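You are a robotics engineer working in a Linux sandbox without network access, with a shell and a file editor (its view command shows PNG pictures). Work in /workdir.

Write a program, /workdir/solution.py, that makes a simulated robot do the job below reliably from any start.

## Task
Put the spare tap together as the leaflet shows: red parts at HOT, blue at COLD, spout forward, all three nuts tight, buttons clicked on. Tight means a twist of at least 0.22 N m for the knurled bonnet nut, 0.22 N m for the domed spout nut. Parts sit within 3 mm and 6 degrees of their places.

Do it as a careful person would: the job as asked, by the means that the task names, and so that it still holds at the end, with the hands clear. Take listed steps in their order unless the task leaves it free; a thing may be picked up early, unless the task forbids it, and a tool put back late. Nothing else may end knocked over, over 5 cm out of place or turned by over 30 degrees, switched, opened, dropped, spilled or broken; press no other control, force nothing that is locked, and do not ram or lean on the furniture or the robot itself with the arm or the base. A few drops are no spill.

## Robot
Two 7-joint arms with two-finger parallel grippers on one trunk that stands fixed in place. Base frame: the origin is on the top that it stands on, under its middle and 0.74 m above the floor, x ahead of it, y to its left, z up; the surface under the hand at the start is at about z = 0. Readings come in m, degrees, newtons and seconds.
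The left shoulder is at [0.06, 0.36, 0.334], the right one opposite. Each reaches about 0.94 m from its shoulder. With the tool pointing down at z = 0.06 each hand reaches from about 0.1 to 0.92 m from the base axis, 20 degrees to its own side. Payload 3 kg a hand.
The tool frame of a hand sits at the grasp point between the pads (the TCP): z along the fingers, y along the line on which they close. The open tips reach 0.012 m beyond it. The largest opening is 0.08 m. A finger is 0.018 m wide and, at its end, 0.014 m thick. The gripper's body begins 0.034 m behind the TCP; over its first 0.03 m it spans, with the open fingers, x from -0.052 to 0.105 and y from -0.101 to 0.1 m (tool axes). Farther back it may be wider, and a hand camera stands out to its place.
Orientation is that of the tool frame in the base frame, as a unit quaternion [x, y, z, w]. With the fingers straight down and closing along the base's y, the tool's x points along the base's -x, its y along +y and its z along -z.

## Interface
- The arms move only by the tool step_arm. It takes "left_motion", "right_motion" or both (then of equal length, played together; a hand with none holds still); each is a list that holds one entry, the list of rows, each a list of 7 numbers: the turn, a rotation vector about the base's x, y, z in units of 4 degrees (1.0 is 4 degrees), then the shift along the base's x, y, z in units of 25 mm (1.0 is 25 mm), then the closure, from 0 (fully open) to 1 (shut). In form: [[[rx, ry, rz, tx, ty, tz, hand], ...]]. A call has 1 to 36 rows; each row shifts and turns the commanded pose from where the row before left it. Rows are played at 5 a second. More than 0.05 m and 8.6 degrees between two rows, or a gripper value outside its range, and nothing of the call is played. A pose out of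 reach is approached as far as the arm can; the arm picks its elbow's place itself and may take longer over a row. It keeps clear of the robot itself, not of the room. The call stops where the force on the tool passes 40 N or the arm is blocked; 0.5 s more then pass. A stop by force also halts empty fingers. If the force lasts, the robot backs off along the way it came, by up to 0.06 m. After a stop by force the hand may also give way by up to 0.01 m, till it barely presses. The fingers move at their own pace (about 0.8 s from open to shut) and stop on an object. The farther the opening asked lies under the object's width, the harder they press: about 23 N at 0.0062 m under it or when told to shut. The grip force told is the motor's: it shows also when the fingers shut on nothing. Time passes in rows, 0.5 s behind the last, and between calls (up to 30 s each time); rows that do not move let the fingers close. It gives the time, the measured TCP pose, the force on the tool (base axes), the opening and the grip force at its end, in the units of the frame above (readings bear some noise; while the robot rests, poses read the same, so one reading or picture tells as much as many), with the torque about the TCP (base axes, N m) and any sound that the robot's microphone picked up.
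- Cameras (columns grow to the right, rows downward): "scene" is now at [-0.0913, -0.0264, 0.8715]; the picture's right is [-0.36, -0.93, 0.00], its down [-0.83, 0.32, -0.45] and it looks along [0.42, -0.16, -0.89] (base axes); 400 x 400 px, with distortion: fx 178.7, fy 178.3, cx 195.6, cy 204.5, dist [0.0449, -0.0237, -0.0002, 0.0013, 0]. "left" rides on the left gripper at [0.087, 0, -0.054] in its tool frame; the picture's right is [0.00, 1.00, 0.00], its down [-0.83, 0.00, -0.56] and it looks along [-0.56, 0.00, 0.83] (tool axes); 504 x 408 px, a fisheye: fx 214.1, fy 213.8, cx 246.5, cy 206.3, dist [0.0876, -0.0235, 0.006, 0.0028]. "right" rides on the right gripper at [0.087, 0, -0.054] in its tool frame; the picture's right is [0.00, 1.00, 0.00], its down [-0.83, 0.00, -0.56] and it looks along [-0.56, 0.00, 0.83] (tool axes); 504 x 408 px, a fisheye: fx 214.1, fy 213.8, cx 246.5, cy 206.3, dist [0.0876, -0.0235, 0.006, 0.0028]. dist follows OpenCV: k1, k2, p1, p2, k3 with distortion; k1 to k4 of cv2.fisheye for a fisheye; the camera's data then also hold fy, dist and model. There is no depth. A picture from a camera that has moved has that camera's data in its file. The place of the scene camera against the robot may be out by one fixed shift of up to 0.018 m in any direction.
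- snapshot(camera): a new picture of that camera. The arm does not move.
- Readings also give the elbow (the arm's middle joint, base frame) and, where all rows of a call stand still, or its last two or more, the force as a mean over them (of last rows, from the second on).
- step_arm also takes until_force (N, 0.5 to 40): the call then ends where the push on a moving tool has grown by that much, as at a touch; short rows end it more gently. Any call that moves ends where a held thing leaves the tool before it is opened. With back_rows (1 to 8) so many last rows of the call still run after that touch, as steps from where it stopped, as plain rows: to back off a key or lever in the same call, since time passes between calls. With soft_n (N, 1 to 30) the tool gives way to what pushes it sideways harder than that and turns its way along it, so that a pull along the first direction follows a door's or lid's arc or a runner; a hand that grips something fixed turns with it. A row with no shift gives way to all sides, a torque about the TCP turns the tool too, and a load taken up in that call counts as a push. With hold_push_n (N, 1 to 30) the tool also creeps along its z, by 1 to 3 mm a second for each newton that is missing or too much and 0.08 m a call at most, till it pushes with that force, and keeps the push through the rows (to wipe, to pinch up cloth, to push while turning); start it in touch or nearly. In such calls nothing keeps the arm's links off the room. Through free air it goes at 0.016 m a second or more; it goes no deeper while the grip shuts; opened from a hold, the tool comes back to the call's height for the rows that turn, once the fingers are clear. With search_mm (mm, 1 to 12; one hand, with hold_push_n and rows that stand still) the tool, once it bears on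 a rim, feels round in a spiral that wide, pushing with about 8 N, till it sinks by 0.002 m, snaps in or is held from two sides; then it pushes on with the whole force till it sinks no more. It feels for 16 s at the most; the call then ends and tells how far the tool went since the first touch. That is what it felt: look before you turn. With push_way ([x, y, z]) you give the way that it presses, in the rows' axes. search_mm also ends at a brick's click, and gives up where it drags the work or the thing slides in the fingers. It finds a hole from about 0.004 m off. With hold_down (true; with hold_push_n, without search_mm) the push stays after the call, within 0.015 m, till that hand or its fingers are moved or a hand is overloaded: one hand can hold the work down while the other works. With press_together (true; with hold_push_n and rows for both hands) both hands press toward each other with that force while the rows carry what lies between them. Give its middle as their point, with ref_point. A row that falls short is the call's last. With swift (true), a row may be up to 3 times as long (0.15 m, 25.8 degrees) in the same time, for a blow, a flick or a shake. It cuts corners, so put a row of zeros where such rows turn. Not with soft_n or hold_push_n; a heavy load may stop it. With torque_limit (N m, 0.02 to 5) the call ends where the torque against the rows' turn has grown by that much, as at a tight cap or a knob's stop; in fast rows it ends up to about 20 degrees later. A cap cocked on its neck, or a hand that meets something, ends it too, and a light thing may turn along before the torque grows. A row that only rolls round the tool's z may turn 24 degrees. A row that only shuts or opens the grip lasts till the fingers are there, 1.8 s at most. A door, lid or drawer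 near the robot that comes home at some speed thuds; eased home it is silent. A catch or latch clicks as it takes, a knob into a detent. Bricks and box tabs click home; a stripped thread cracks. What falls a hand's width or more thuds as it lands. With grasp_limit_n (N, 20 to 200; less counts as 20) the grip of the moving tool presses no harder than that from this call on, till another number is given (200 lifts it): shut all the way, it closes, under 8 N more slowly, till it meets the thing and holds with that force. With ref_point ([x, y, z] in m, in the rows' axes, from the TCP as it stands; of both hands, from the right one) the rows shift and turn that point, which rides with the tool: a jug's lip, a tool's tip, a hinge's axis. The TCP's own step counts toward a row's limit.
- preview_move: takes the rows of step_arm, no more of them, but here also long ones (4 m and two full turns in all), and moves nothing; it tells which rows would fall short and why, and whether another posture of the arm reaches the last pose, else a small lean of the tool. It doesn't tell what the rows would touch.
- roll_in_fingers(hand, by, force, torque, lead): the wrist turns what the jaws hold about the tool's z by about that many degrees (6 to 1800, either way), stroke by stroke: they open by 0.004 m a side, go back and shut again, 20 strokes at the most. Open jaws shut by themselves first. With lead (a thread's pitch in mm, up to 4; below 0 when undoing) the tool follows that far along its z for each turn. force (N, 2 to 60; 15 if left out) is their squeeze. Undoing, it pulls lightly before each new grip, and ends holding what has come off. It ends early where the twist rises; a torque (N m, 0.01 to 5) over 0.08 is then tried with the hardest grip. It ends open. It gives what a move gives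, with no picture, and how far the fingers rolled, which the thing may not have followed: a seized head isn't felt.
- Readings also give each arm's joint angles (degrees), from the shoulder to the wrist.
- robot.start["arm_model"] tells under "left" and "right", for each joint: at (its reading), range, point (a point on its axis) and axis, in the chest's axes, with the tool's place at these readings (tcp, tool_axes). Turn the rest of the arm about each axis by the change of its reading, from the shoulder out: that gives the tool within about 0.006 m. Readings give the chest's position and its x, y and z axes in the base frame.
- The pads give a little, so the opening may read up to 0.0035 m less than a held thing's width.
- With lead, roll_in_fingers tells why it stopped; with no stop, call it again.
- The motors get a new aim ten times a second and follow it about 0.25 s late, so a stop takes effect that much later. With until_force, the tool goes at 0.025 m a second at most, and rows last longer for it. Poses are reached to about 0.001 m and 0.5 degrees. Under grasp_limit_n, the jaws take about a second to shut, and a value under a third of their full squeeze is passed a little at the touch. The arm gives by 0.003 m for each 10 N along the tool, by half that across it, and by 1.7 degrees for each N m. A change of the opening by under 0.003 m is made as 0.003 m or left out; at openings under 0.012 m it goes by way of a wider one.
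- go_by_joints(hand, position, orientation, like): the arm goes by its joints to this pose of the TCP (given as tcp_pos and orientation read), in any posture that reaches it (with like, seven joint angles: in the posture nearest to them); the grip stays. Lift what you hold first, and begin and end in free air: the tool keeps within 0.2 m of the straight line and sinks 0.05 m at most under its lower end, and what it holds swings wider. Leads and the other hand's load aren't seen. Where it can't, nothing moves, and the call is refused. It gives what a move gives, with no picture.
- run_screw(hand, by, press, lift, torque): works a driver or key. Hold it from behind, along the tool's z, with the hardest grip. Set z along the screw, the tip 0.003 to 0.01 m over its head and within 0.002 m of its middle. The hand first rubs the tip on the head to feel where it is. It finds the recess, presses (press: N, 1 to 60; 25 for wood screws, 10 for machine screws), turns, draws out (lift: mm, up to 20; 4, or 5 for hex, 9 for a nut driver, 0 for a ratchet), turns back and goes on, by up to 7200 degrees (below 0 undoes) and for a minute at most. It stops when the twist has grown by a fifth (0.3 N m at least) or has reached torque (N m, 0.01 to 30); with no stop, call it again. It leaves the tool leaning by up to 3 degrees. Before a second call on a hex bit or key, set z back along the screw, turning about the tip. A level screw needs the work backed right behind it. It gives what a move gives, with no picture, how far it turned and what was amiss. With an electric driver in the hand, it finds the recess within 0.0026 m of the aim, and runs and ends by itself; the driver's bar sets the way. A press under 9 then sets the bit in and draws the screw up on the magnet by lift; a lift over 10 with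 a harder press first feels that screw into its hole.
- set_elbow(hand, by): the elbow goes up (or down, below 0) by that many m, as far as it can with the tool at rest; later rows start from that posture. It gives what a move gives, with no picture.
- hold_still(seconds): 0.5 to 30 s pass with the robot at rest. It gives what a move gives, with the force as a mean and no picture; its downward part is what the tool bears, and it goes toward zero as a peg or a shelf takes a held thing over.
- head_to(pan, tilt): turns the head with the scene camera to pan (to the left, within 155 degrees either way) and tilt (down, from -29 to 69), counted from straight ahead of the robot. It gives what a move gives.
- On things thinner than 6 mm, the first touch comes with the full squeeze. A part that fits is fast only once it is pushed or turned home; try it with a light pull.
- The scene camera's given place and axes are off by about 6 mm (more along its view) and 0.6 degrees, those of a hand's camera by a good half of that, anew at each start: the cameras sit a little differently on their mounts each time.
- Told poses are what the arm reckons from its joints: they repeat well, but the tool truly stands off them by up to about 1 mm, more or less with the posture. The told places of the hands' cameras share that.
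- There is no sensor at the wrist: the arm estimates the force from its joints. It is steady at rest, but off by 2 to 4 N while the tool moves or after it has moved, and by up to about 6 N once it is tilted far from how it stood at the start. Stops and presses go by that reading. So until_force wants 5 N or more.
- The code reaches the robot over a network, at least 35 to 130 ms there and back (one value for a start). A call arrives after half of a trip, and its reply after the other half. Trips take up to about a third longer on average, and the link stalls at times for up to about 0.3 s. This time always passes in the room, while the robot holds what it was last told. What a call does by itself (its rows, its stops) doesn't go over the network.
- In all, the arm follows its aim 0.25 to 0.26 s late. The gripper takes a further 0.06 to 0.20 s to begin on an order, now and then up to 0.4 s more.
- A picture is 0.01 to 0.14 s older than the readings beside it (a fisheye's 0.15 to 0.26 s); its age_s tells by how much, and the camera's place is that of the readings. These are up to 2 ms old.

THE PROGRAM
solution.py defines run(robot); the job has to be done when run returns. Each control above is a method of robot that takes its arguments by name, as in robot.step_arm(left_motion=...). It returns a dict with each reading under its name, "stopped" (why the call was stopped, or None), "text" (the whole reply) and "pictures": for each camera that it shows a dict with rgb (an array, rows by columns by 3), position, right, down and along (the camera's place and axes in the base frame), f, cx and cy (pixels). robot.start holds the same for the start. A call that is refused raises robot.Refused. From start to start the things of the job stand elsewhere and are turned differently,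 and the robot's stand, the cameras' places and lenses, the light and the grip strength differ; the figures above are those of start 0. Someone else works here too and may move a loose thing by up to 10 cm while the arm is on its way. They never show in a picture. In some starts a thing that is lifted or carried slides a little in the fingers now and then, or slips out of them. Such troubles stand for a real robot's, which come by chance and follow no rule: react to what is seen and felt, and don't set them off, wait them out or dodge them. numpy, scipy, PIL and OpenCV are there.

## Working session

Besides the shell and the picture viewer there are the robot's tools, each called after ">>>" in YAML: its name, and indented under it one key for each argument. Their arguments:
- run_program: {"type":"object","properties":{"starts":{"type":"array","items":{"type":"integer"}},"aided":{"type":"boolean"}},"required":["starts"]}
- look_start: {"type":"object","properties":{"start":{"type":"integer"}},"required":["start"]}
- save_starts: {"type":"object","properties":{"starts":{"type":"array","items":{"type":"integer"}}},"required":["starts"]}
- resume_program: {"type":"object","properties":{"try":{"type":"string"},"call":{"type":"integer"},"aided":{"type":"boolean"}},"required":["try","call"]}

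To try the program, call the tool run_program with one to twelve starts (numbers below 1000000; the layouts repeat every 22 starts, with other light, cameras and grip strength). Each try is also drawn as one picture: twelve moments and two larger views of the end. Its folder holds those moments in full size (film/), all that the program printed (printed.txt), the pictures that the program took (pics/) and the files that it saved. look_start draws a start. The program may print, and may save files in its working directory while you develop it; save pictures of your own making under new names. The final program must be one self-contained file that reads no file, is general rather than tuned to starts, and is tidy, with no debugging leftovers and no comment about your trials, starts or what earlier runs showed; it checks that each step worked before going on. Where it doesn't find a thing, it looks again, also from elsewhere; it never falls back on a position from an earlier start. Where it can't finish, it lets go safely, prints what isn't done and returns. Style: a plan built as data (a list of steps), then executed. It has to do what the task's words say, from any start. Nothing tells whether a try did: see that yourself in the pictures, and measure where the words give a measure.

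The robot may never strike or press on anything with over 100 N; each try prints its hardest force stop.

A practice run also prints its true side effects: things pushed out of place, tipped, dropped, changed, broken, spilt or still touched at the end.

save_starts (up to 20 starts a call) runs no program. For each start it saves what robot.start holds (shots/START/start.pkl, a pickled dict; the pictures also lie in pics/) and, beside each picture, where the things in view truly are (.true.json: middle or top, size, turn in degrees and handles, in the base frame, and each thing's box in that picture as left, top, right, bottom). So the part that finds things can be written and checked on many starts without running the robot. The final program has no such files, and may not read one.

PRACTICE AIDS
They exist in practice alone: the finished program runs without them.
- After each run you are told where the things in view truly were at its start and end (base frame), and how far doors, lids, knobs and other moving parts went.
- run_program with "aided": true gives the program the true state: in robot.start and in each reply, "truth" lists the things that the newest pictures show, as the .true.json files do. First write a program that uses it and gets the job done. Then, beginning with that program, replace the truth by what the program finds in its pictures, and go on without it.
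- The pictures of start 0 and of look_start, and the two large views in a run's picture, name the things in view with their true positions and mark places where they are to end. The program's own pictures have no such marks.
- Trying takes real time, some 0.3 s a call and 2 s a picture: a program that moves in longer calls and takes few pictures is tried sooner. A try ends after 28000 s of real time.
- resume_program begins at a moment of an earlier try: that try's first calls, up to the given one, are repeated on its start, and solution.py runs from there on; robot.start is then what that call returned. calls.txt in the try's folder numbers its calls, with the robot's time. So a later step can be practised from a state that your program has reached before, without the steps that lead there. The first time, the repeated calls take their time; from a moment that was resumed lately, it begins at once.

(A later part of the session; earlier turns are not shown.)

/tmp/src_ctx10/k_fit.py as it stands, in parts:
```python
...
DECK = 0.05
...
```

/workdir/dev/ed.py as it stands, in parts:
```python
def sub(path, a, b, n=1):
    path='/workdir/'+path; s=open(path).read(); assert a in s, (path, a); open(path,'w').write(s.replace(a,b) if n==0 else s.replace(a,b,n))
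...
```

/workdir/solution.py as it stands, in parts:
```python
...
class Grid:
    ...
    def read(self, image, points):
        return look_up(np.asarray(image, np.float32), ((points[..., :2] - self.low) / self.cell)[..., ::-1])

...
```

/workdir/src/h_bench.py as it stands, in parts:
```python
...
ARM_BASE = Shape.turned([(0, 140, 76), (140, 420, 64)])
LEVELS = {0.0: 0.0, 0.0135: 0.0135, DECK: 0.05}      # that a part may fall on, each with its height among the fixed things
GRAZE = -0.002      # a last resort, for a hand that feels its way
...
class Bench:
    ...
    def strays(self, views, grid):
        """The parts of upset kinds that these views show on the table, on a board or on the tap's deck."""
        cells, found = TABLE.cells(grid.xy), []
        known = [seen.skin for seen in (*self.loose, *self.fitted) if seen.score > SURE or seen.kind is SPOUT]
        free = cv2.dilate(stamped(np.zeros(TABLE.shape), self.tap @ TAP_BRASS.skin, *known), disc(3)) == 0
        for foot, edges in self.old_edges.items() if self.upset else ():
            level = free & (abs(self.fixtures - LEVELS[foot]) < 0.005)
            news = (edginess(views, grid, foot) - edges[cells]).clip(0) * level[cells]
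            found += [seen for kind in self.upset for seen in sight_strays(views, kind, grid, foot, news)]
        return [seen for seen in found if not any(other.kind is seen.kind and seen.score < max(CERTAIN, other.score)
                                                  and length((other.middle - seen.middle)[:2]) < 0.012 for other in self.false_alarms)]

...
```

```bash
cd /workdir; sed -n 260,600p src/j_handle.py
```

```text
        for approach in itertools.islice(unlike(approaches), 40):
            arm = approach.arm
            arm.closure = 1 - max(seen.width + PLAY, approach.opening) / FULL_OPENING
            hover, goal = approach.hover(seen), approach.goal(seen)
            slant = [pose for pose in straight(hover, goal, 0.006) if length((pose.p - goal.p)[:2]) > 0.003]
            onward = [goal] if approach.shove is None else [goal, goal + approach.shove, hover + approach.shove]
            if self.is_clear(arm, slant, everything, GRAZE) and self.try_go(arm, hover, relief, onward):
                break
            arm.snags.append((goal, 2 * AWKWARD))
        else:
            seen.score *= 0.8
            raise Trouble(f"no arm finds a way to the {kind.name}")
        if now := self.look_closely(arm, seen, relief):
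            seen.pose = now.pose
        elif all(length(place - seen.middle) > 0.006 for place in self.missed):
            self.missed.append(seen.middle)
            bench.forget(seen)
            self.look_for(seen)
            return None
        goal = approach.goal(seen)
        arm.closure = 1 - approach.opening / FULL_OPENING
        arm.move(approach.hover(seen))
        if arm.feel(goal, 8, 4 * MM) and arm.pose.p[2] > goal.p[2] + 0.002:
            arm.snags.append((goal, AWKWARD))
            raise Trouble(f"the hand met something over the {kind.name}")
        bench.forget(seen)
        return approach

    def take(self, seen, approaches):
        """Take up a part; gives the approach by which that was done, or None if the part has gone."""
        approach = self.come_down(seen, approaches)
        if approach:
            arm = approach.arm
            short = arm.pose.R.T @ (approach.goal(seen).p - arm.pose.p)
            self.close_on(arm, replace(seen, pose=approach.grasp.inverse() + short))
            arm.move(arm.pose + UP * 0.004)
            arm.move(approach.hover(seen), 0.012)
            self.check_grip(arm)
        return approach

    def shove(self, seen, most_cost):
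        """Shove a part out of a tight place; tells whether there was a way to."""
        shoves = [approach for approach in self.shoves(seen) if approach.cost < most_cost]
        approach = shoves and self.come_down(seen, shoves)
        if approach:
            arm = approach.arm
            arm.snags.append((arm.pose, AWKWARD))
            if approach.bears:
                arm.play([arm.pose] * 8 + straight(arm.pose, arm.pose + approach.shove, 3 * MM),
                         hold_push_n=approach.bears, push_way=[0, 0, -1])
            else:
                arm.feel(arm.pose + approach.shove, 12, 4 * MM)
                arm.move(arm.pose + unit(approach.shove) * -0.002)
            self.withdraw(arm)
            self.bench.upset |= {seen.kind} - {SPOUT}
            self.look_for(shoved(seen, approach.shove))
        return bool(shoves)

    @staticmethod
    def withdraw(arm):
        arm.follow(straight(arm.pose, arm.within_reach(arm.pose + UP * 0.05), 0.012))

    def close_on(self, arm, held, squeeze=None):
        arm.play([arm.pose])
        arm.set_opening(0, grasp_limit_n=squeeze or held.kind.grip.squeeze)
        arm.play([arm.pose] * 2, give=4)
        arm.held = held
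        self.check_grip(arm)

    @staticmethod
    def check_grip(arm):
        if not arm.grips():
            raise Trouble(f"the {arm.held.kind.name} is not between the fingers as it should be")

    @staticmethod
    def let_go(arm):
        """Open the jaws; gives the part as it then stands."""
        seen = replace(arm.held, pose=arm.pose @ arm.held.pose)
        arm.set_opening(seen.width + PLAY)
        arm.held = None
        return seen

    def passes(self, giver):
        """The grips in which the other hand can take the spout, each as (cost, angle between the hands, grasp).

        The working hand is to end with a grip from above, which it can take from a hand that grips from below.
        """
        giving, final = giver.held.pose.inverse(), giver is self.helper
        for apart, station, yaw in itertools.product((*range(-180, -99, 10), *range(100, 181, 10)), (0.04, 0.085, 0.1, 0.115, 0.125), (0, 180)):
            grasp = tube_grasp(station, roll_round_tube(giving) + apart, yaw)
            roll = abs(roll_round_tube(grasp))
            gap = min(hands_gap(giving, grasp + grasp.R[:, 2] * -back) for back in (0, 0.03, 0.06))
            if gap > 0.006 and SPOUT_SHAPE.distance(grasp @ HAND_BODY[::3]).min() > 0.004:
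                aim = roll / 15 + 4 * station + yaw / 360 if final else max(125 - roll, 0) / 15 + 30 * max(0.1 - station, 0)
                yield aim + ramp(gap, 0.016, 0.006) + abs(abs(apart) - 150) / 200, apart, grasp

    def meetings(self, giver):
        """Where the hands can meet ahead of the robot, each leaning to its own side: (the spout's pose, the taker's grasp)."""
        taker, giving, options = self.other(giver), giver.held.pose.inverse(), []
        for cost, apart, grasp in sorted(self.passes(giver), key=lambda option: option[0])[:40]:
            for x, skew in itertools.product((0.44, 0.5), (-25, 0, 25)):
                heading = skew + 180 * (apart * taker.sign > 0)
                tube = Pose(vec(x, 0, 0.3), turn("z", heading) @ turn("x", -apart / 2 - roll_round_tube(giving)))
                spout = tube @ Pose(vec(-0.075, 0, 0)) @ TUBE.inverse()
                strain = sum(ramp(abs(arm.twist(pose)), 100, TWIST_RANGE) + 2 * ramp(arm.spare_reach(pose), 0.14, 0)
                             for arm, pose in ((giver, spout @ giving), (taker, spout @ grasp @ Pose(UP * -STAND_OFF))))
                options.append((cost + strain + abs(skew) / 200, spout, grasp))
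        return [option[1:] for option in sorted(options, key=lambda option: option[0])]

    def hand_over(self, giver):
        """Pass the spout to the other hand; gives that arm."""
        taker, relief, stand_off = self.other(giver), self.bench.relief(), Pose(UP * -STAND_OFF)
        taker.closure = 0.4
        self.park(taker)
        for spout, grasp in self.meetings(giver)[:80]:
            if (self.route(taker, spout @ grasp @ stand_off, relief, [spout @ grasp])
                    and self.try_go(giver, spout @ giver.held.pose.inverse(), relief, [spout @ giver.held.pose.inverse() @ stand_off])
                    and self.try_go(taker, spout @ grasp @ stand_off, relief, [spout @ grasp], alone=False)):
                break
        else:
            raise Trouble("the hands find no way to meet")
        goal = giver.pose @ giver.held.pose @ grasp
        taker.move(goal @ Pose(UP * -0.06))
        if taker.feel(goal, 8, 5 * MM):
            taker.move(goal @ stand_off)
            raise Trouble("the hands met")
        self.close_on(taker, Sighting(SPOUT, grasp.inverse()))
        self.let_go(giver)
        giver.set_opening(0.048)
        giver.move(giver.pose @ stand_off)
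        self.check_grip(taker)
        return taker

    def right_the_spout(self, arm):
        """Pass the spout from hand to hand until it can be set down upright; gives the arm that then holds it."""
        for _ in range(6):
            if abs(roll_round_tube(arm.held.pose.inverse())) < MOST_ROLL:
                break
            arm = self.hand_over(arm)
        return arm

    def bare_spots(self, arm):
        """Poses for what the hand holds, on bare spots that the working arm reaches well; the best first."""
        bench, held = self.bench, arm.held
        relief = bench.relief(coming=self.assembled)
        heights = relief.grown[0.0]
        to_any, to_tall = (ndimage.distance_transform_edt(~taken) * TABLE.cell
                           for taken in ((heights > 0) | (bench.clutter > 0.5) | ~bench.top, heights > 0.04))
        bare = np.minimum(to_any, to_tall / 2)
        spots = [xy for xy in TABLE.xy[::8, ::8].reshape(-1, 2) if 0.32 < length(xy - self.worker.shoulder[:2]) < 0.65
                 and length(xy - self.helper.shoulder[:2]) > 0.3 and 0.15 < xy[0] < bench.tap.p[0] + 0.03 and xy[1] < 0.22]
        options, attitude = [], release(held)
        again = next_grasp(replace(held, pose=attitude))
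        for yaw in range(0, 360, 30):
            turned = Pose(np.zeros(3), turn("z", yaw)) @ attitude
            points = turned @ held.kind.shape.skin[::5]
            for xy in spots:
                part = turned + vec(*xy, 0)
                gap = min(bare[TABLE.cells(points + vec(*xy, 0))].min(), 0.04)
                if gap > 0.008:
                    then = min(self.arm_cost(self.worker, part @ again, relief), 40) if again else 0
                    options.append((length(xy - arm.pose.p[:2]) / 30 + abs(wrap(yaw)) / 1e5 - gap + then / 200, part))
        return [part for _, part in sorted(options, key=lambda option: option[0])]

    def set_aside(self, arm):
        """Set what the hand holds down on a bare spot."""
        if arm.held.kind is SPOUT:
            arm = self.right_the_spout(arm)
        relief = self.bench.relief()
        poses = (part @ arm.held.pose.inverse() for part in self.bare_spots(arm))
        poses = (pose for pose in poses
                 if arm.reaches(pose) and arm.reaches(pose + UP * LIFT) and relief.body_room(arm, pose) >= 0.005)
        for pose in itertools.islice(poses, 0, 120, 4):
            if self.try_go(arm, pose + UP * LIFT, relief):
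                break
        else:
            kind = arm.held.kind
            (self.hand_over if kind is SPOUT else self.park)(arm)
            raise Trouble(f"the {arm.side} hand finds no bare spot for the {kind.name}")
        if not arm.feel(pose + UP * 0.006, 6, 4 * MM):
            arm.feel(pose + UP * -0.002, 6, 1.2 * MM)
        seen = self.let_go(arm)
        if seen.kind is not SPOUT:
            R = seen.pose.R if seen.fallen else np.eye(3)
            seen = replace(seen, pose=settled(seen.kind, R) + seen.middle * (1, 1, 0), examined=not seen.fallen)
        self.bench.loose.append(seen)
        arm.move(arm.pose + UP * LIFT)
        if seen.kind is SPOUT:
            self.spout_moved = True
            self.look_for(seen)

    def look_for(self, last):
        """Look round the place where a part was last known to be."""
        views = self.scan(last.middle, 40 * len(self.bench.inspected))
        if last.kind is SPOUT:
            self.bench.note_spout(views, Grid.around(last.middle, 0.2, TABLE.cell), last.pose)

    def examine(self, last):
        """Look at a part that may have tumbled from above and from its sides, to tell how it rests.

        One that is there for certain but does not show how it rests counts as fallen, and so is set down anew.
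        """
        bench, place = self.bench, vec(*last.middle[:2], last.skin[:, 2].min())
        place[2] = min(place[2].clip(0), bench.fixtures[TABLE.cells(place)])
        views = [self.peek(place, heading, 0.1, place[2] + 0.13) for heading in range(0, 360, 90)]
        views = [view for view in [*views, self.peek(place, 180, 0.02, place[2] + 0.19)] if view]
        bench.forget(last)
        bench.screen(views)
        views = nearest_views(views, place + UP * 0.01, 5)
        seen = views and sight_at_rest(views, last.kind, place, 0.024, 8)
        if seen and seen.score > 0.54:
            bench.loose.append(right_way_round(views, seen, last.pose.R[:, 2]))
            bench.inspected.append(place)
        elif last.score > CERTAIN:
            bench.loose.append(replace(last, fallen=True, examined=True))
        else:
            bench.false_alarms.append(last)
            if not bench.was_inspected(last):
                self.look_for(last)

    def move_aside(self, seen, most_cost=np.inf):
        """Take a part to a bare spot; tells whether that was done."""
        approaches = [approach for approach in self.approaches(seen) if approach.cost < most_cost]
        approach = approaches and self.take(seen, approaches)
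        if approach:
            self.bench.clutter[TABLE.cells(seen.skin)] = 1
            self.set_aside(approach.arm)
        return bool(approach)

    def find(self, kind, count=1):
        """So many sure sightings of this kind; while they are lacking, the hands look again and from elsewhere."""
        bench = self.bench

        def in_a_blind_spot():
            self.look_for(Sighting(kind, Pose(bench.blind_spot() - kind.shape.skin.mean(0))))

        def round_the_spout():
            for spout in bench.sightings(SPOUT):
                self.scan(spout.middle, 60)

        def under_the_spout():
            for spout in bench.sightings(SPOUT):
                if not self.spout_moved and self.move_aside(spout):
                    self.scan(spout.middle)

        def round_the_ports():
            for port in PORTS.values() if kind in bench.upset else ():
                self.look_for(Sighting(kind, bench.tap @ Pose(port)))

        def everywhere():
            bench.upset |= {kind} - {SPOUT}
            shift = vec(-0.04, 0.05, 0.02) if self.searched[kind] > 2 else vec(0.03, -0.04, 0.0)
            views = [view for pictures in self.sweep(shift).values() for view in pictures]
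            bench.screen(views)
            if kind is SPOUT:
                bench.note_spout(views, TABLE)
            bench.note_parts(views, TABLE)

        def where_it_may_have_rolled():
            if kind in bench.upset:
                everywhere()
        searches = [round_the_ports, where_it_may_have_rolled, round_the_spout, *[in_a_blind_spot] * 3, under_the_spout,
                    everywhere, *[in_a_blind_spot] * 4]
        while True:
            found = bench.sightings(kind)[:count]
            doubtful = next((seen for seen in found if seen.score < SURE and not bench.was_inspected(seen)), None)
            if tumbled := next((seen for seen in found if not seen.examined), None):
                self.examine(tumbled)
            elif doubtful:
                bench.forget(doubtful)
                self.look_for(doubtful)
            elif len(found) == count:
                return found
            elif self.searched[kind] < len(searches):
                self.searched[kind] += 1
                searches[self.searched[kind] - 1]()
            else:
                raise Trouble(f"a {kind.name} is nowhere to be seen")

    def make_room(self, seen, cost):
        """Deal with a neighbour that makes this part hard to take up; tells whether there was one."""
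        def gap(other):
            return other.kind.shape.distance(other.pose.local(seen.skin[::20])).min()
        neighbours = sorted((other for other in self.bench.believed() if other is not seen and gap(other) < 0.11), key=gap)
        hindering = []
        for other in neighbours:
            hindering.append(other)
            if least_cost(self.approaches(seen, without=hindering)) < cost - AWKWARD:
                if not other.examined:
                    self.examine(other)
                    return True
                if other.score < LIKELY and not self.bench.was_inspected(other):
                    self.bench.forget(other)
                    self.look_for(other)
                    return True
                return self.move_aside(other, cost)
        return False

    def fetch(self, kind):
        """Bring a part of this kind into the working hand, in a grip that suits its fitting."""
        regrips = 0
        for _ in range(10):
            seen = self.find(kind)[0]
            approaches = sorted(self.approaches(seen), key=lambda approach: approach.cost + 10 * regrips * (not approach.suits))
            cost = least_cost(approaches)
            if cost > 2 * AWKWARD and (self.shove(seen, cost - 4) or self.make_room(seen, cost)):
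                continue
            approach = self.take(seen, approaches)
            if approach and approach.suits:
                return
            if approach:
                self.set_aside(approach.arm)
                regrips += 1
        raise Trouble(f"the {kind.name} could not be taken up")
```

```bash
cd /workdir; cat src/k_fit.py src/l_plan.py src/m_run.py; cat dev/log.py dev/r1.py dev/u.sh
```

```text
# ---------------------------------------------------------------- fitting the parts

@dataclass(frozen=True)
class Aim:
    """What the camera finds on a port: a shape round its axis, from which height up, and its tone."""
    shape: Shape
    low: float
    tone: object

    @property
    def top(self):
        return self.shape.skin[:, 2].max()


@dataclass(frozen=True, eq=False)
class Step:
    """One part onto one port.

    The part's foot is led down to the height rests, pushed with so many newtons, and belongs at the height home.
    It gets there by that push, with a click, by a drop or by screwing. A swivel turns the fitted spout forward.
    """
    kind: Kind
    port: str
    aim: Aim
    rests: float
    home: float
    push: float = 6.0
    by: str = "push"

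    @property
    def name(self):
        place = "facing forward" if self.by == "swivel" else "on the post" if self.port == "post" else f"at {self.port.upper()}"
        return f"{self.kind.name} {place}"

    def placed(self, tap):
        """The part as it is to end."""
        return Sighting(self.kind, tap @ Pose(PORTS[self.port] * (1, 1, 0) + UP * self.home, turn("z", 180)))


THREAD_PITCH = 1.5 * MM
HOVER = 0.028
STROKE = 135        # the wrist's twist either side of its middle while screwing
NUT_DRAG = 3.0      # the domed nut takes the spout this far round with it as it comes tight
POST_TOP = Shape.turned([(102, 103.1, 12.35)], [(103.1, 7.4)])


def port_colours(view, axis, low, high):
    """The colours on the side of a brass port that faces the camera, in level arcs between two heights."""
    toward = unit((view.pose.p - axis) * (1, 1, 0))
    arc = np.array([turn("z", angle) @ toward * PORT_RADIUS for angle in range(-35, 36, 7)])
    return view.colours(axis + arc + np.multiply.outer(np.arange(low, high, 0.002), UP)[:, None])[0]


def shows_home(view, step, axis):
    """Whether a picture shows the part on its place: by its colour, or else by how much of the brass port it hides."""
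    look, top, hides = step.kind.look, PORTS[step.port][2], step.home + step.kind.height
    if look.tone in (red, blue):
        return silhouette([view], look.face, Pose(axis + UP * step.home), look.tone, look.contrast, level_shifts(0.003)).max() > 0.3
    bare = goldenness(port_colours(view, axis, hides + 0.005, top - 0.001)) > 0.08
    hidden = brass(port_colours(view, axis, DECK + 0.002, min(hides - 0.005, top))) < 0.25
    return step.kind.radius < PORT_RADIUS or (all(bare.mean(1) > 0.4) and hidden.sum() >= 0.7 * hidden.size)


class Fitter(Handler):
    """Carries out the steps of the plan."""

    def __init__(self, robot):
        super().__init__(robot)
        self.axes = {}      # by step, of the port on which its part has been left
        self.turned = collections.Counter()     # by step, how far its nut has been screwed
        self.step = None    # the one in hand
        self.judged = []    # sightings that are known to be out of the way of the steps to come
        self.lost = []      # parts that are yet to be looked for, as they were last known
        self.troubled = False

    def attitudes(self, step, axis, grasp, relief):
        """A part's orientations on its port that leave the hand room in this grasp, the best first."""
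        arm, options = self.worker, []
        for yaw in range(130, 231, 10) if step.kind is SPOUT else range(0, 360, 10):
            R = self.bench.tap.R @ turn("z", yaw + NUT_DRAG)
            pose = Pose(axis + UP * step.rests, R) @ grasp
            hover = pose + UP * (step.aim.top + HOVER - step.rests)
            room = relief.body_room(arm, pose)
            if room >= 0.002 and arm.reaches(pose) and arm.reaches(hover):
                twist = STROKE if step.by == "screw" else arm.twist(arm.pose) / 2
                cost = abs(yaw - 180) / 5 if step.kind is SPOUT else abs(arm.twist(pose) - twist) / 60
                options.append((cost + BODY_COST[room] + 4 * ramp(min(map(arm.spare_reach, (pose, hover))), 0.01, 0), R))
        return [R for _, R in sorted(options, key=lambda option: option[0])]

    def come_over(self, step, axis, grasp):
        """Take the hand to where it holds a part over its port in this grasp; gives the part's orientation."""
        relief = self.bench.relief(bare_port=step.port)
        for R in self.attitudes(step, axis, grasp, relief)[:6]:
            if self.try_go(self.worker, Pose(axis + UP * (step.aim.top + HOVER), R) @ grasp, relief):
                return R
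        raise Trouble(f"the hand has no room for the {step.name}")

    def sight_port(self, step, axis):
        """The port's axis as the camera sees it past what the hand holds."""
        arm = self.worker
        views = self.look_twice(arm, axis, self.bench.relief(bare_port=step.port))
        self.check_grip(arm)
        for view in views:
            view.blank(view.tool @ arm.held.skin)
        pose, share = fit_pose(views, step.aim.shape, Pose(axis), upright(views), (5, 3, 2, 1.5),
                               creases=False, tone=step.aim.tone, spacing=0.7 * MM, lowest=step.aim.low)
        return pose.p * (1, 1, 0) if share > 0.1 and length(pose.p - axis) < 0.006 else axis

    def lower(self, step, axis, R):
        """Lead the part down onto its place and push it home; gives the port's axis."""
        arm, axis = self.worker, self.sight_port(step, axis)

        def with_foot_at(height):
            return Pose(axis + UP * height, R) @ arm.held.pose.inverse()

        def is_down():
            return "snap" in arm.heard if step.by == "click" else (arm.pose @ arm.held.pose).p[2] < step.rests + 0.003
        arm.move(with_foot_at(step.aim.top + 0.006), 0.012)
        arm.heard = ""
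        for attempt, push in enumerate(step.push * vec(1, 1.4, 1.4)):
            if attempt == 2:
                arm.play([arm.pose] * 2, hold_push_n=8, search_mm=4, push_way=[0, 0, -1])
            if not is_down():
                arm.feel(with_foot_at(step.rests - (step.by != "drop") * (0.002 + 0.0003 * push)), push, 1.5 * MM)
            if is_down() or not arm.grips():
                break
        self.check_grip(arm)
        if not is_down():
            raise Trouble(f"the {step.name} does not go in")
        return axis

    def line_up(self, axis, R, height):
        """Hold the spout's hub upright over its post by looks down the bore; gives the post's axis."""
        arm, shifts = self.worker, level_shifts(0.005, 0.15 * MM)
        for _ in range(4):
            arm.move(Pose(axis + UP * height, R) @ arm.held.pose.inverse(), 0.008)
            view = arm.look()
            spout = hub_in_view(view, view.tool @ arm.held.pose)
            if spout is None:
                raise Trouble("the spout's hub is not where the hand should hold it")
            arm.held.pose = arm.pose.inverse() @ spout
            axis = axis + shifts[silhouette([view], POST_TOP, Pose(axis), None, 12, shifts).argmax()]
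            if length((spout.p - axis)[:2]) < 0.5 * MM and angle_between(spout.R[:, 2], UP) < 0.8:
                break
        return axis

    def lower_spout(self, step, axis, R):
        """Lead the spout's hub down its post till it is home, or at least safely on; gives the post's axis."""
        arm = self.worker
        for _ in range(3):
            for clearance in (HOVER, 0.007):
                axis = self.line_up(axis, R, step.aim.top + clearance)
            for _ in range(2):
                if not arm.feel(Pose(axis + UP * step.rests, R) @ arm.held.pose.inverse(), step.push, 1.5 * MM):
                    break
            self.check_grip(arm)
            if (arm.pose @ arm.held.pose).p[2] < step.aim.top - 0.018:
                return axis
        raise Trouble("the spout does not go onto its post")

    def press_home(self, step, axis):
        """Push a part that is stuck on its port down: a button by its top, the others with a fingertip on either side."""
        arm, top = self.worker, max(step.home + step.kind.height, 0.076)
        arm.closure = 0.97 if step.by == "click" else 1 - 2 * (PORT_RADIUS + 0.002) / FULL_OPENING
        grasp = Pose(UP * 0.012, pointing_down())
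        R = self.come_over(replace(step, kind=RING, rests=top), axis, grasp)
        arm.feel(Pose(axis + UP * (top - 0.003 - 0.0003 * step.push), R) @ grasp, max(step.push, 12), 2 * MM)
        self.withdraw(arm)

    def screw(self, step, axis):
        """Run the nut down its thread in strokes of the wrist until it twice resists at once, and tighten it."""
        arm, grip = self.worker, step.kind.grip
        grasp = part_grasp(step.kind, 0, 0)
        low = step.home + grasp.p[2] + 0.001

        def stroke(twist, height, stride, **options):
            start, angle = arm.pose, twist - arm.twist(arm.pose)
            shift = vec(*axis[:2], height) - start.p
            count = int(max(abs(angle) / stride, length(shift) / MM)) + 1
            arm.play([Pose(start.p + shift * k / count, turn("z", angle * k / count) @ start.R)
                      for k in range(1, count + 1)], **options)
            return arm.twist(start) - arm.twist(arm.pose)

        def take_hold():
            arm.set_opening(grip.width + 1.4 * PLAY)
            stroke(STROKE, low + THREAD_PITCH * 0.6, 22)
            self.close_on(arm, Sighting(step.kind, grasp.inverse()), squeeze=32)
        if not arm.held:
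            arm.closure = 1 - (grip.width + 1.4 * PLAY) / FULL_OPENING
            arm.feel(Pose(axis + UP * step.rests, self.come_over(step, axis, grasp)) @ grasp, 8, 4 * MM)
            take_hold()
        strokes = []
        while len(strokes) < 2 or max(strokes[-2:]) > 45:
            if len(strokes) == 12:
                raise Trouble(f"the {step.name} does not come tight")
            lead = (arm.twist(arm.pose) + STROKE) / 360 * THREAD_PITCH
            strokes.append(stroke(-STROKE, arm.pose.p[2] - lead, 12, give=4, torque_limit=0.35))
            self.turned[step] += strokes[-1]
            take_hold()
        stroke(STROKE - 70, low, 4, give=4)
        if self.turned[step] < 600:
            raise Trouble(f"the {step.name} binds before it is home")

    def confirm(self, step, axis):
        """See that the part is on its place; a second and third look are from other sides."""
        view = self.worker.look()
        for heading in (150, 210):
            if view and shows_home(view, step, axis):
                return
            if step.by == "drop":
                self.press_home(step, axis)
            view = self.peek(axis, heading, 0.1)
        if not (view and shows_home(view, step, axis)):
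            self.lost.append(step.placed(self.bench.tap))
            raise Trouble(f"the {step.name} does not show on its place")

    def sight_fitted_spout(self, spout):
        """Bring the record of the spout on its post up to date."""
        views = [view for heading in (100, 260) for view in [self.peek(spout.middle, heading, 0.1)] if view]

        def outlined(pose):
            return silhouette(views, SPOUT_SHAPE, pose, whiteness, 0.25)[0] if views else 0
        pose = max((Pose(spout.pose.p, turn("z", yaw) @ spout.pose.R) for yaw in range(-60, 61, 2)), key=outlined)
        if outlined(pose) < 0.2 or gleam(views, pose)[0] < 0.4:
            raise Trouble("the spout does not show on its post")
        spout.pose, _ = fit_pose(views, SPOUT_SHAPE, pose, [0.0007, 0.0007, 0.005, 0.01, 0.04, 0.05], about=pose)

    def swing(self, spout, angle):
        """Take the fitted spout by its tube and turn it round the post."""
        relief = self.bench.relief(without=[spout])
        poses = [Pose(spout.pose.p, turn("z", part) @ spout.pose.R) for part in np.linspace(0, angle, int(abs(angle) / 2) + 2)]
        for approach in itertools.islice(unlike(self.approaches(spout)), 60):
            arm, path = approach.arm, [pose @ approach.grasp for pose in poses]
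            arm.closure = 1 - (SPOUT.grip.width + PLAY) / FULL_OPENING
            if (all(map(arm.reaches, path)) and self.is_clear(arm, path, relief, 0.002)
                    and self.try_go(arm, arm.within_reach(path[0] + UP * LIFT), relief, path)):
                break
        else:
            raise Trouble("no arm finds a way to turn the spout")
        if not arm.feel(path[0], 8, 4 * MM):
            arm.set_opening(SPOUT.grip.width - 0.001)
            arm.play(path + path[-1:], give=4, until_force=20)
            arm.set_opening(SPOUT.grip.width + PLAY)
            spout.pose = poses[-1]
        self.withdraw(arm)

    def swivel(self, step):
        """See that the spout is down on its post and faces forward, and put right what is not so."""
        spout = next(seen for seen in self.bench.fitted if seen.kind is SPOUT)
        nut = next((done for done in self.axes if done.kind is DOMED_NUT), None)
        goal = step.placed(self.bench.tap).pose
        lead, leeway = (0, 4) if nut else (NUT_DRAG, 1.8)
        for _ in range(5):
            self.sight_fitted_spout(spout)
            angle = wrap(bearing(goal.R[:, 0]) + lead - bearing(spout.pose.R[:, 0]))
            if abs(angle) > leeway:
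                self.swing(spout, angle)
                if nut:
                    self.finish(nut)
            elif spout.pose.p[2] > step.home + 0.004 and not nut:
                self.press_home(step, goal.p * (1, 1, 0))
            else:
                return
        raise Trouble("the spout does not come to its place")

    def finish(self, step):
        """Screw a part on if it is a nut, let go of it and check it."""
        arm = self.worker
        try:
            if step.by == "screw":
                self.screw(step, self.axes[step])
        finally:
            if arm.held:
                self.let_go(arm)
        self.withdraw(arm)
        if step.kind is not SPOUT:
            self.confirm(step, self.axes[step])

    def note_fitted(self, step, axis, R):
        self.axes[step] = axis
        self.bench.fitted.append(Sighting(step.kind, Pose(axis + UP * step.home, R)))

    def find_all(self, plan):
        """See where the parts of all steps are."""
        self.assembled = [step.placed(self.bench.tap) for step in plan if step.by != "swivel"]
        for kind in (SPOUT, *KINDS):
            self.find(kind, sum(seen.kind is kind for seen in self.assembled))

    def clear_the_way(self):
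        """Move aside the parts that the hand could hardly take up once the steps before theirs are done."""
        bench, coming = self.bench, self.assembled[len(self.axes):]
        bench.upset &= {seen.kind for seen in coming}
        bench.loose = [seen for seen in bench.loose if seen.examined or seen.kind in bench.upset]
        for kind in (SPOUT, *KINDS):
            turns = [index for index, seen in enumerate(coming) if seen.kind is kind]
            for _ in range(3 * len(turns)):
                seen = next((seen for seen in bench.sightings(kind)[:len(turns)] if seen not in self.judged), None)
                if seen is None or turns == [0]:
                    break
                later = least_cost(self.approaches(seen, coming=coming[:turns[-1]]))
< truncated lines 301-304 >
...n, min(later - 4, 2 * AWKWARD))
                self.judged.append(seen)

    def carry_out(self, step):
        """Do what is left to do of a step."""
        if step is not self.step:
            self.searched.clear()
        self.step = step
        if step.by == "swivel":
            return self.swivel(step)
        if step not in self.axes:
            self.clear_the_way()
            self.fetch(step.kind)
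            axis = step.placed(self.bench.tap).pose.p * (1, 1, 0)
            R = self.come_over(step, axis, self.worker.held.pose.inverse())
            self.note_fitted(step, (self.lower_spout if step.kind is SPOUT else self.lower)(step, axis, R), R)
        self.finish(step)

    def trace(self, lost):
        """Look for a lost part. One that was lost at its port and shows nowhere else is taken to be on it."""
        bench, step = self.bench, self.step
        goal = step.placed(bench.tap).pose if step and step.kind is lost.kind else None

        def at_the_port(seen):
            return goal is not None and length((seen.pose.p - goal.p)[:2]) < 0.008

        def count_elsewhere():
            return sum(seen.score > LIKELY and not at_the_port(seen) for seen in bench.sightings(lost.kind))
        known, self.searched[lost.kind] = count_elsewhere(), 0
        bench.upset |= {lost.kind} - {SPOUT}
        self.look_for(lost)
        for seen in bench.sightings(lost.kind):
            if not seen.examined and seen.score < SURE:
                self.examine(seen)
        if at_the_port(lost) and count_elsewhere() > known and step in self.axes:
            del self.axes[step], bench.fitted[-1]
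        elif at_the_port(lost) and count_elsewhere() <= known and step not in self.axes:
            if lost.kind is SPOUT:
                self.sight_fitted_spout(Sighting(SPOUT, goal))
            bench.loose = [seen for seen in bench.loose if not at_the_port(seen)]
            self.note_fitted(step, goal.p * (1, 1, 0), goal.R)
            if step.push > 10:
                self.press_home(step, self.axes[step])

    def recover(self):
        """Back off after a trouble, set down what a hand still holds and look for what it has lost."""
        for arm in self.arms:
            arm.play([arm.pose] * 3)
            if arm.held and not arm.grips():
                self.lost.append(self.let_go(arm))
            if arm.pose.p[2] < 0.16:
                self.withdraw(arm)
        for arm in self.arms:
            if arm.held:
                self.set_aside(arm)
            self.park(arm)
        while self.lost:
            self.trace(self.lost.pop())

    def insist(self, action, *arguments):
        """Do something, and after a trouble try again a few times; tells whether it was done."""
        for _ in range(7):
            try:
                if self.troubled and self.bench:
                    self.recover()
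                self.troubled = False
                action(*arguments)
                return True
            except (Trouble, self.robot.Refused, ArithmeticError, LookupError, ValueError) as trouble:
                self.troubled = True
                print(f"Trouble: {trouble}.")
        return False

    def stand_down(self):
        """Take the hands out of the way."""
        for arm in self.arms if self.bench else ():
            self.park(arm)

    def let_everything_go(self):
        """Lower what a hand still holds till it touches, and open the hand."""
        for arm in self.arms:
            if arm.held:
                arm.feel(arm.pose + UP * -arm.pose.p[2], 6, 4 * MM)
                self.let_go(arm)
                arm.play(straight(arm.pose, arm.pose + UP * 0.1))


# ---------------------------------------------------------------- the plan

SIDES = {"hot": red, "cold": blue}
VALVE = Aim(Shape.turned([(50, 61.4, 12.7)]), 0.052, yellowness)
FLANGE = {side: Aim(Shape.turned([(62, 64.5, 12.1), (64.5, 106.6, 4.4)]), 0.062, colour) for side, colour in SIDES.items()}
STEM = {side: Aim(FLANGE[side].shape, 0.072, colour) for side, colour in SIDES.items()}
STEM_END = {side: Aim(Shape.turned([(100, 106.6, 4.4)]), 0.102, colour) for side, colour in SIDES.items()}
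POST = Aim(Shape.turned([(50, 103.1, 12.35)]), 0.07, yellowness)
POST_END = Aim(POST.shape, 0.097, yellowness)

PLAN = [
    *(Step(SEAT, side, VALVE, 0.0565, 0.036, by="drop") for side in SIDES),
    Step(RED_CARTRIDGE, "hot", VALVE, 0.048, 0.048),
    Step(BLUE_CARTRIDGE, "cold", VALVE, 0.048, 0.048),
    *(Step(BONNET_NUT, side, FLANGE[side], 0.056, 0.052, by="screw") for side in SIDES),
    *(Step(KNOB, side, STEM[side], 0.070, 0.070, push=12) for side in SIDES),
    Step(RED_BUTTON, "hot", STEM_END["hot"], 0.102, 0.102, push=16, by="click"),
    Step(BLUE_BUTTON, "cold", STEM_END["cold"], 0.102, 0.102, push=16, by="click"),
    Step(DIVERTER, "post", POST, 0.080, 0.080),
    Step(RING, "post", POST, 0.088, 0.050, by="drop"),
    Step(SPOUT, "post", POST, 0.062, 0.058, by="drop"),
    Step(SPOUT, "post", POST, 0.058, 0.058, by="swivel"),
    Step(RING, "post", POST_END, 0.088, 0.088),
    Step(DOMED_NUT, "post", POST_END, 0.100, 0.096, by="screw"),
    Step(SPOUT, "post", POST_END, 0.058, 0.058, by="swivel"),
]


def run(robot):
    fitter, left_to_do = Fitter(robot), list(PLAN)
    if fitter.insist(fitter.survey):
        fitter.insist(fitter.find_all, PLAN)
        while left_to_do and fitter.insist(fitter.carry_out, left_to_do[0]):
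            left_to_do.pop(0)
    if not fitter.insist(fitter.stand_down):
        fitter.let_everything_go()
    for step in left_to_do:
        print(f"Not done: {step.name}.")
    if not left_to_do:
        print("The tap is assembled.")
import pickle, traceback, time as _time, zlib
np.set_printoptions(precision=1, suppress=True, linewidth=200)
class Spy:
    """dev: logs calls, keeps pictures and truth"""
    def __init__(s, robot):
        s.r = robot; s.start = robot.start; s.Refused = robot.Refused; s.shots = []; s.truth = []; s.tag = ''; s.t = 0; s.f = open('calls.log', 'w'); s.n = 0; s.step = None
    def __getattr__(s, name):
        def call(**kw):
            r = getattr(s.r, name)(**kw); s.n += 1
            if 'time_s' in r: s.t = r['time_s']
            if 'right_joint angles' in r: s.q = {k: np.array(r[k + '_joint angles']) for k in ('left', 'right')}
            if r.get('truth'): s.truth = r['truth']
            if name == 'snapshot': s.last = r['pictures'][kw['camera']]; s.truth = r.get('truth') or []
            side = 'left' if 'left_motion' in kw else 'right'
            extra = [l for l in r['text'].split('\n') if l.startswith(('heard', 'stopped')) or 'would fall' in l]
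            o = {k: v for k, v in kw.items() if 'motion' not in k}
            if name == 'step_arm':
                m = np.array(kw[side + '_motion'][0]); g = lambda k: np.array(r[f'{side}_{k}'])
                print(s.n, f'{s.t:.0f}', s.tag, side[0], len(m), 'rz%.0f dz%.1f c%.2f' % (m[:, 2].sum() * 4, m[:, 5].sum() * 25, m[-1, 6]), o or '', g('tcp_pos') * 1000, 'F', g('wrist_force'), 'Tz%.2f' % g('wrist_torque')[2], 'op%.1f gf%.0f' % (g('opening') * 1000, g('gripper_force')), [e[:60] for e in extra] or '', ('\n   TEXT ' + r['text'].split('time_s')[0][:500]) if 'search_mm' in kw else '', file=s.f, flush=True)
            elif name != 'preview_move' or extra: print(s.n, name, o, [e[:200] for e in extra], file=s.f, flush=True)
            return r
        return call
SPY = None
def say(*a, quiet=True):
    if not quiet: print(f'[{SPY.n} {SPY.t:.0f}s]', *a, flush=True)
    print(f'## [{SPY.n} {SPY.t:.0f}s]', *a, file=SPY.f, flush=True)
KEY = dict(zip(KINDS + (SPOUT,), ['rubber valve seat', 'red cart', 'blue cart', 'bonnet', 'acrylic knob', 'red index', 'blue index', 'diverter', 'bearing ring', 'domed', 'swivel spout']))
MID = dict(zip(KINDS + (SPOUT,), [vec(0, 0, z * MM) for z in (6, 30, 30, 8, 16, 5, 5, 17, 4, 13)] + [vec(.08, 0, .036)]))
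def err(kind, pose):
    c = pose @ MID[kind]; T = [t for t in SPY.truth if KEY[kind] in t['name']]
    if not T: return 'no truth'
    t = min(T, key=lambda t: length(t['centre'] - c))
    return f"true-est {(t['centre'] - c) * 1000} tilt {t['tilt']}/{angle_between(pose.R[:, 2], UP):.0f}" + (f" yaw {t['yaw']}/{bearing(pose.R[:, 0]) + 90:.0f}" if kind is SPOUT else '')
def hook(cls, name, after=None, before=None):
    old = getattr(cls, name); static = isinstance(cls.__dict__.get(name), staticmethod)
    def new(*a, **k):
        tag = SPY.tag
        if name != 'look': SPY.tag = name
        if before: before(*a, **k)
        try: r = old(*a, **k)
        finally: SPY.tag = tag
        if after: after(r, *a, **k)
        return r
    setattr(cls, name, staticmethod(new) if static else new)
def _look(v, arm):
    c = dict(SPY.last); c['rgb'] = cv2.imencode('.png', c['rgb'])[1]
    c.update(p=arm.pose.p, R=arm.pose.R, opening=arm.opening, cor=arm.correction, gain=arm.gain, side=arm.side, q=SPY.q[arm.side], tag=SPY.tag, n=SPY.n, truth=SPY.truth, step=getattr(SPY, 'step', None),
             held=arm.held and (arm.held.kind.name, arm.held.pose.p, arm.held.pose.R))
    with open('shots.pkl', 'ab') as f: pickle.dump(c, f)
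    if arm.held and SPY.truth and SPY.tag != 'look_twice': say('   held', err(arm.held.kind, arm.pose @ arm.held.pose), 'op%.1f' % (arm.opening * 1000), quiet=True)
hook(Arm, 'look', _look)
def _survey(r, s):
    say('tap', s.bench.tap.p * 1000, round(bearing(s.bench.tap.R[:, 0]), 2), [(a.correction * 1000) for a in s.arms])
    say(' '.join(f'{x.kind.name}:{x.score:.2f}({x.pose.p[0]*1000:.0f},{x.pose.p[1]*1000:.0f})' for x in s.bench.loose))
hook(Scout, 'survey', _survey)
hook(Scout, 'scan', before=lambda s, p, *a: say('  scan', p * 1000))
hook(Scout, 'sweep'); hook(Scout, 'round_the_tap')
hook(Handler, 'look_closely', lambda r, s, arm, seen, relief: say('  close', seen.kind.name, seen.pose.p[:2] * 1000, arm.side, 'lean%.0f' % angle_between(-arm.pose.R[:, 2], UP), r and f'{r.score:.2f} moved {(r.pose.p - seen.pose.p)[:2] * 1000} ' + err(r.kind, r.pose)))
hook(Handler, 'take', lambda r, s, *a: r and (r.arm.look(), None))
hook(Handler, 'set_aside', lambda r, s, arm: say('  set aside', s.bench.loose[-1].kind.name, s.bench.loose[-1].pose.p * 1000))
hook(Handler, 'hand_over', lambda r, s, g: (say('  passed', r.side, 'station', TUBE.local(r.held.pose.inverse().p)[0] * 1000 // 1, 'roll %.0f' % roll_round_tube(r.held.pose.inverse())), r.look()))
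hook(Fitter, 'sight_port', lambda r, s, step, axis: say('  port', (r - axis)[:2] * 1000))
hook(Handler, 'come_down', lambda r, s, seen, A: r and (r.cost > 8 or not r.suits) and say('  c%.0f' % r.cost, 'SHOVE' * (r.shove is not None), 'unsuited' * (not r.suits)))
hook(Fitter, 'come_over')
def _ex(r, s, last):
    x = s.bench.loose[-1]; ok = x.kind is last.kind and length(x.middle - last.middle) < .03
    say('  examined', last.kind.name, '%.2f' % last.score, last.middle * 1000, '->', ('%.2f ' % x.score + err(x.kind, x.pose)) if ok else None)
hook(Handler, 'examine', _ex)
hook(Fitter, 'trace', lambda r, s, lost: say('  traced', lost.kind.name, lost.pose.p * 1000, [(round(x.score, 2), x.middle * 1000 // 1, x.fallen) for x in s.bench.sightings(lost.kind)], 'truly', [(np.array(t['centre']) * 1000 // 1, t['tilt']) for t in SPY.truth if KEY[lost.kind] in t['name']], 'ON PORT' * (s.step in s.axes)))
hook(Fitter, 'lower', lambda r, s, step, *a: say('  foot %.1f' % ((s.worker.pose @ s.worker.held.pose).p[2] * 1000 - step.rests * 1000), s.worker.force, s.worker.heard))
hook(Fitter, 'confirm', lambda r, s, step, axis: say('  done', err(step.kind, Pose(axis + UP * step.home))))
_sh = shows_home
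def shows_home(*a):
    r = _sh(*a)
    if not r: say('  NOTHOME')
    return r
hook(Fitter, 'line_up'); hook(Fitter, 'press_home', before=lambda *a: say('  PRESS')); hook(Fitter, 'swing', before=lambda s, sp, a: say('  swing %.1f' % a))
hook(Fitter, 'lower_spout', lambda r, s, step, *a: say('  foot %.1f' % ((s.worker.pose @ s.worker.held.pose).p[2] * 1000 - step.rests * 1000), s.worker.force))
hook(Fitter, 'sight_fitted_spout', lambda r, s, sp: say('  spout z%.1f' % (sp.pose.p[2] * 1000), err(SPOUT, sp.pose)))
hook(Fitter, 'screw', lambda r, s, step, axis: say('  turned %.0f' % s.turned[step]))
_ti = Trouble.__init__
def _trouble(s, *a):
    _ti(s, *a); say('TROUBLE', a[0][:90], '@', '>'.join(f.name for f in traceback.extract_stack()[-9:-1] if f.name not in ('new', 'run', 'insist', '<module>')))
Trouble.__init__ = _trouble
def _step(s, step):
    SPY.step = PLAN.index(step); say('STEP', SPY.step, step.name)
    b = s.bench; N = lambda L: [(x.kind.name, x.pose.p, x.pose.R, x.score) for x in L]
    pickle.dump(dict(n=SPY.n, tap=(b.tap.p, b.tap.R), fixtures=b.fixtures.astype(np.float16), clutter=b.clutter.astype(np.float16), top=b.top, old_edges=b.old_edges, shown=b.shown.astype(np.float16), inspected=b.inspected, loose=N(b.loose), fitted=N(b.fitted), cor=[a.correction for a in s.arms], gain=[a.gain for a in s.arms], closure=[a.closure for a in s.arms], worker=s.arms.index(s.worker)), open(f'state{SPY.step}.pkl', 'wb'))
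hook(Fitter, 'carry_out', before=_step)
def brief():
    import sys
    t, e, tb = sys.exc_info()
    return f'{t.__name__}: {e} @ ' + ' > '.join(f'{f.name}:{f.lineno}' for f in traceback.extract_tb(tb) if f.name not in ('new', 'run'))

def restore(f, path):
    st = pickle.load(open(path, 'rb')); N = lambda L: [Sighting(BYNAME[n], Pose(p, R), sc) for n, p, R, sc in L]
    b = f.bench = Bench.__new__(Bench); b.tap = Pose(*st['tap']); b.fixtures = st['fixtures'].astype(np.float32); b.clutter = st['clutter'].astype(np.float32)
    b.top = st.get('top', TABLE.xy[..., 1] > -0.5); b.upset = set(); b.false_alarms = []; b.old_edges = st.get('old_edges', {}); b.shown = st['shown'].astype(np.float32); b.inspected = st['inspected']; f.assembled = [s.placed(b.tap) for s in PLAN if s.by != 'swivel']; b.loose, b.fitted = N(st['loose']), N(st['fitted']); f.worker = f.arms[st['worker']]; f.helper = f.arms[1 - st['worker']]
    for a, c, g, k in zip(f.arms, st['cor'], st['gain'], st['closure']): a.correction, a.gain, a.closure = c, g, k
BYNAME = {k.name: k for k in KINDS + (SPOUT,)}

_run = run
def run(robot):
    global SPY
    SPY = Spy(robot)
    try: _run(SPY)
    except Exception: say(SPY.step, brief(), quiet=False)
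    say('end', quiet=False)
#!/bin/bash
# compact log, repeats dropped
/workdir/dev/v.sh "$@" | sed -E 's/held [^;]*;//g; s/moved \[[^]]*\] //g; s/ @ [^;]*>([a-z_<>]+>[a-z_]+>[a-z_]+);/ @\1;/g' | python3 -c "
import sys,re
for l in sys.stdin:
    out=[];seen={}
    for p in l.strip().split(';'):
        p=re.sub(r'(-?\d\d+)\.\d?',r'\1',p)
        if p.startswith('TROUBLE'):
            seen[p]=seen.get(p,0)+1
            if seen[p]>1: continue
        if p.startswith('scan') and out and out[-1].startswith('scan'): out[-1]=re.sub(r'\+\d+$','',out[-1])+'+%d'%(int((re.findall(r'\+(\d+)$',out[-1]) or [0])[0])+1); continue
        out.append(p)
    print(';'.join(out))
"
```

```bash
cd /workdir; grep -n "^DECK\|LEVELS" src/*.py; PYTHONPATH=dev python - <<'E'
from ed import *
sub('src/h_bench.py','LEVELS = {0.0: 0.0, 0.0135: 0.0135, DECK: 0.05}      # that a part may fall on, each with its height among the fixed things','LEVELS = (0.0, 0.0135, DECK)        # that a part may fall on: the table, the boards and the tap')
sub('src/h_bench.py','abs(self.fixtures - LEVELS[foot]) < 0.005','abs(self.fixtures - foot) < 0.005')
E
cp -r src /tmp/src_ctx13a; dev/build.sh solution.py dev/log.py dev/r1.py; python -c "import ast;ast.parse(open('solution.py').read())"; sed -n 298,308p src/k_fit.py
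```

```text
src/c_tap.py:5:DECK = 0.05
src/h_bench.py:10:LEVELS = {0.0: 0.0, 0.0135: 0.0135, DECK: 0.05}      # that a part may fall on, each with its height among the fixed things
src/h_bench.py:95:        self.old_edges = {foot: cv2.dilate(edginess(views, TABLE, foot), disc(2)) * ~parts for foot in LEVELS}
src/h_bench.py:151:            level = free & (abs(self.fixtures - LEVELS[foot]) < 0.005)
                if seen is None or turns == [0]:
                    break
                later = least_cost(self.approaches(seen, coming=coming[:turns[-1]]))
                if later > AWKWARD and not seen.examined:
                    self.examine(seen)
                elif later > AWKWARD:
                    self.move_aside(seen, min(later - 4, 2 * AWKWARD))
                self.judged.append(seen)

    def carry_out(self, step):
        """Do what is left to do of a step."""
```

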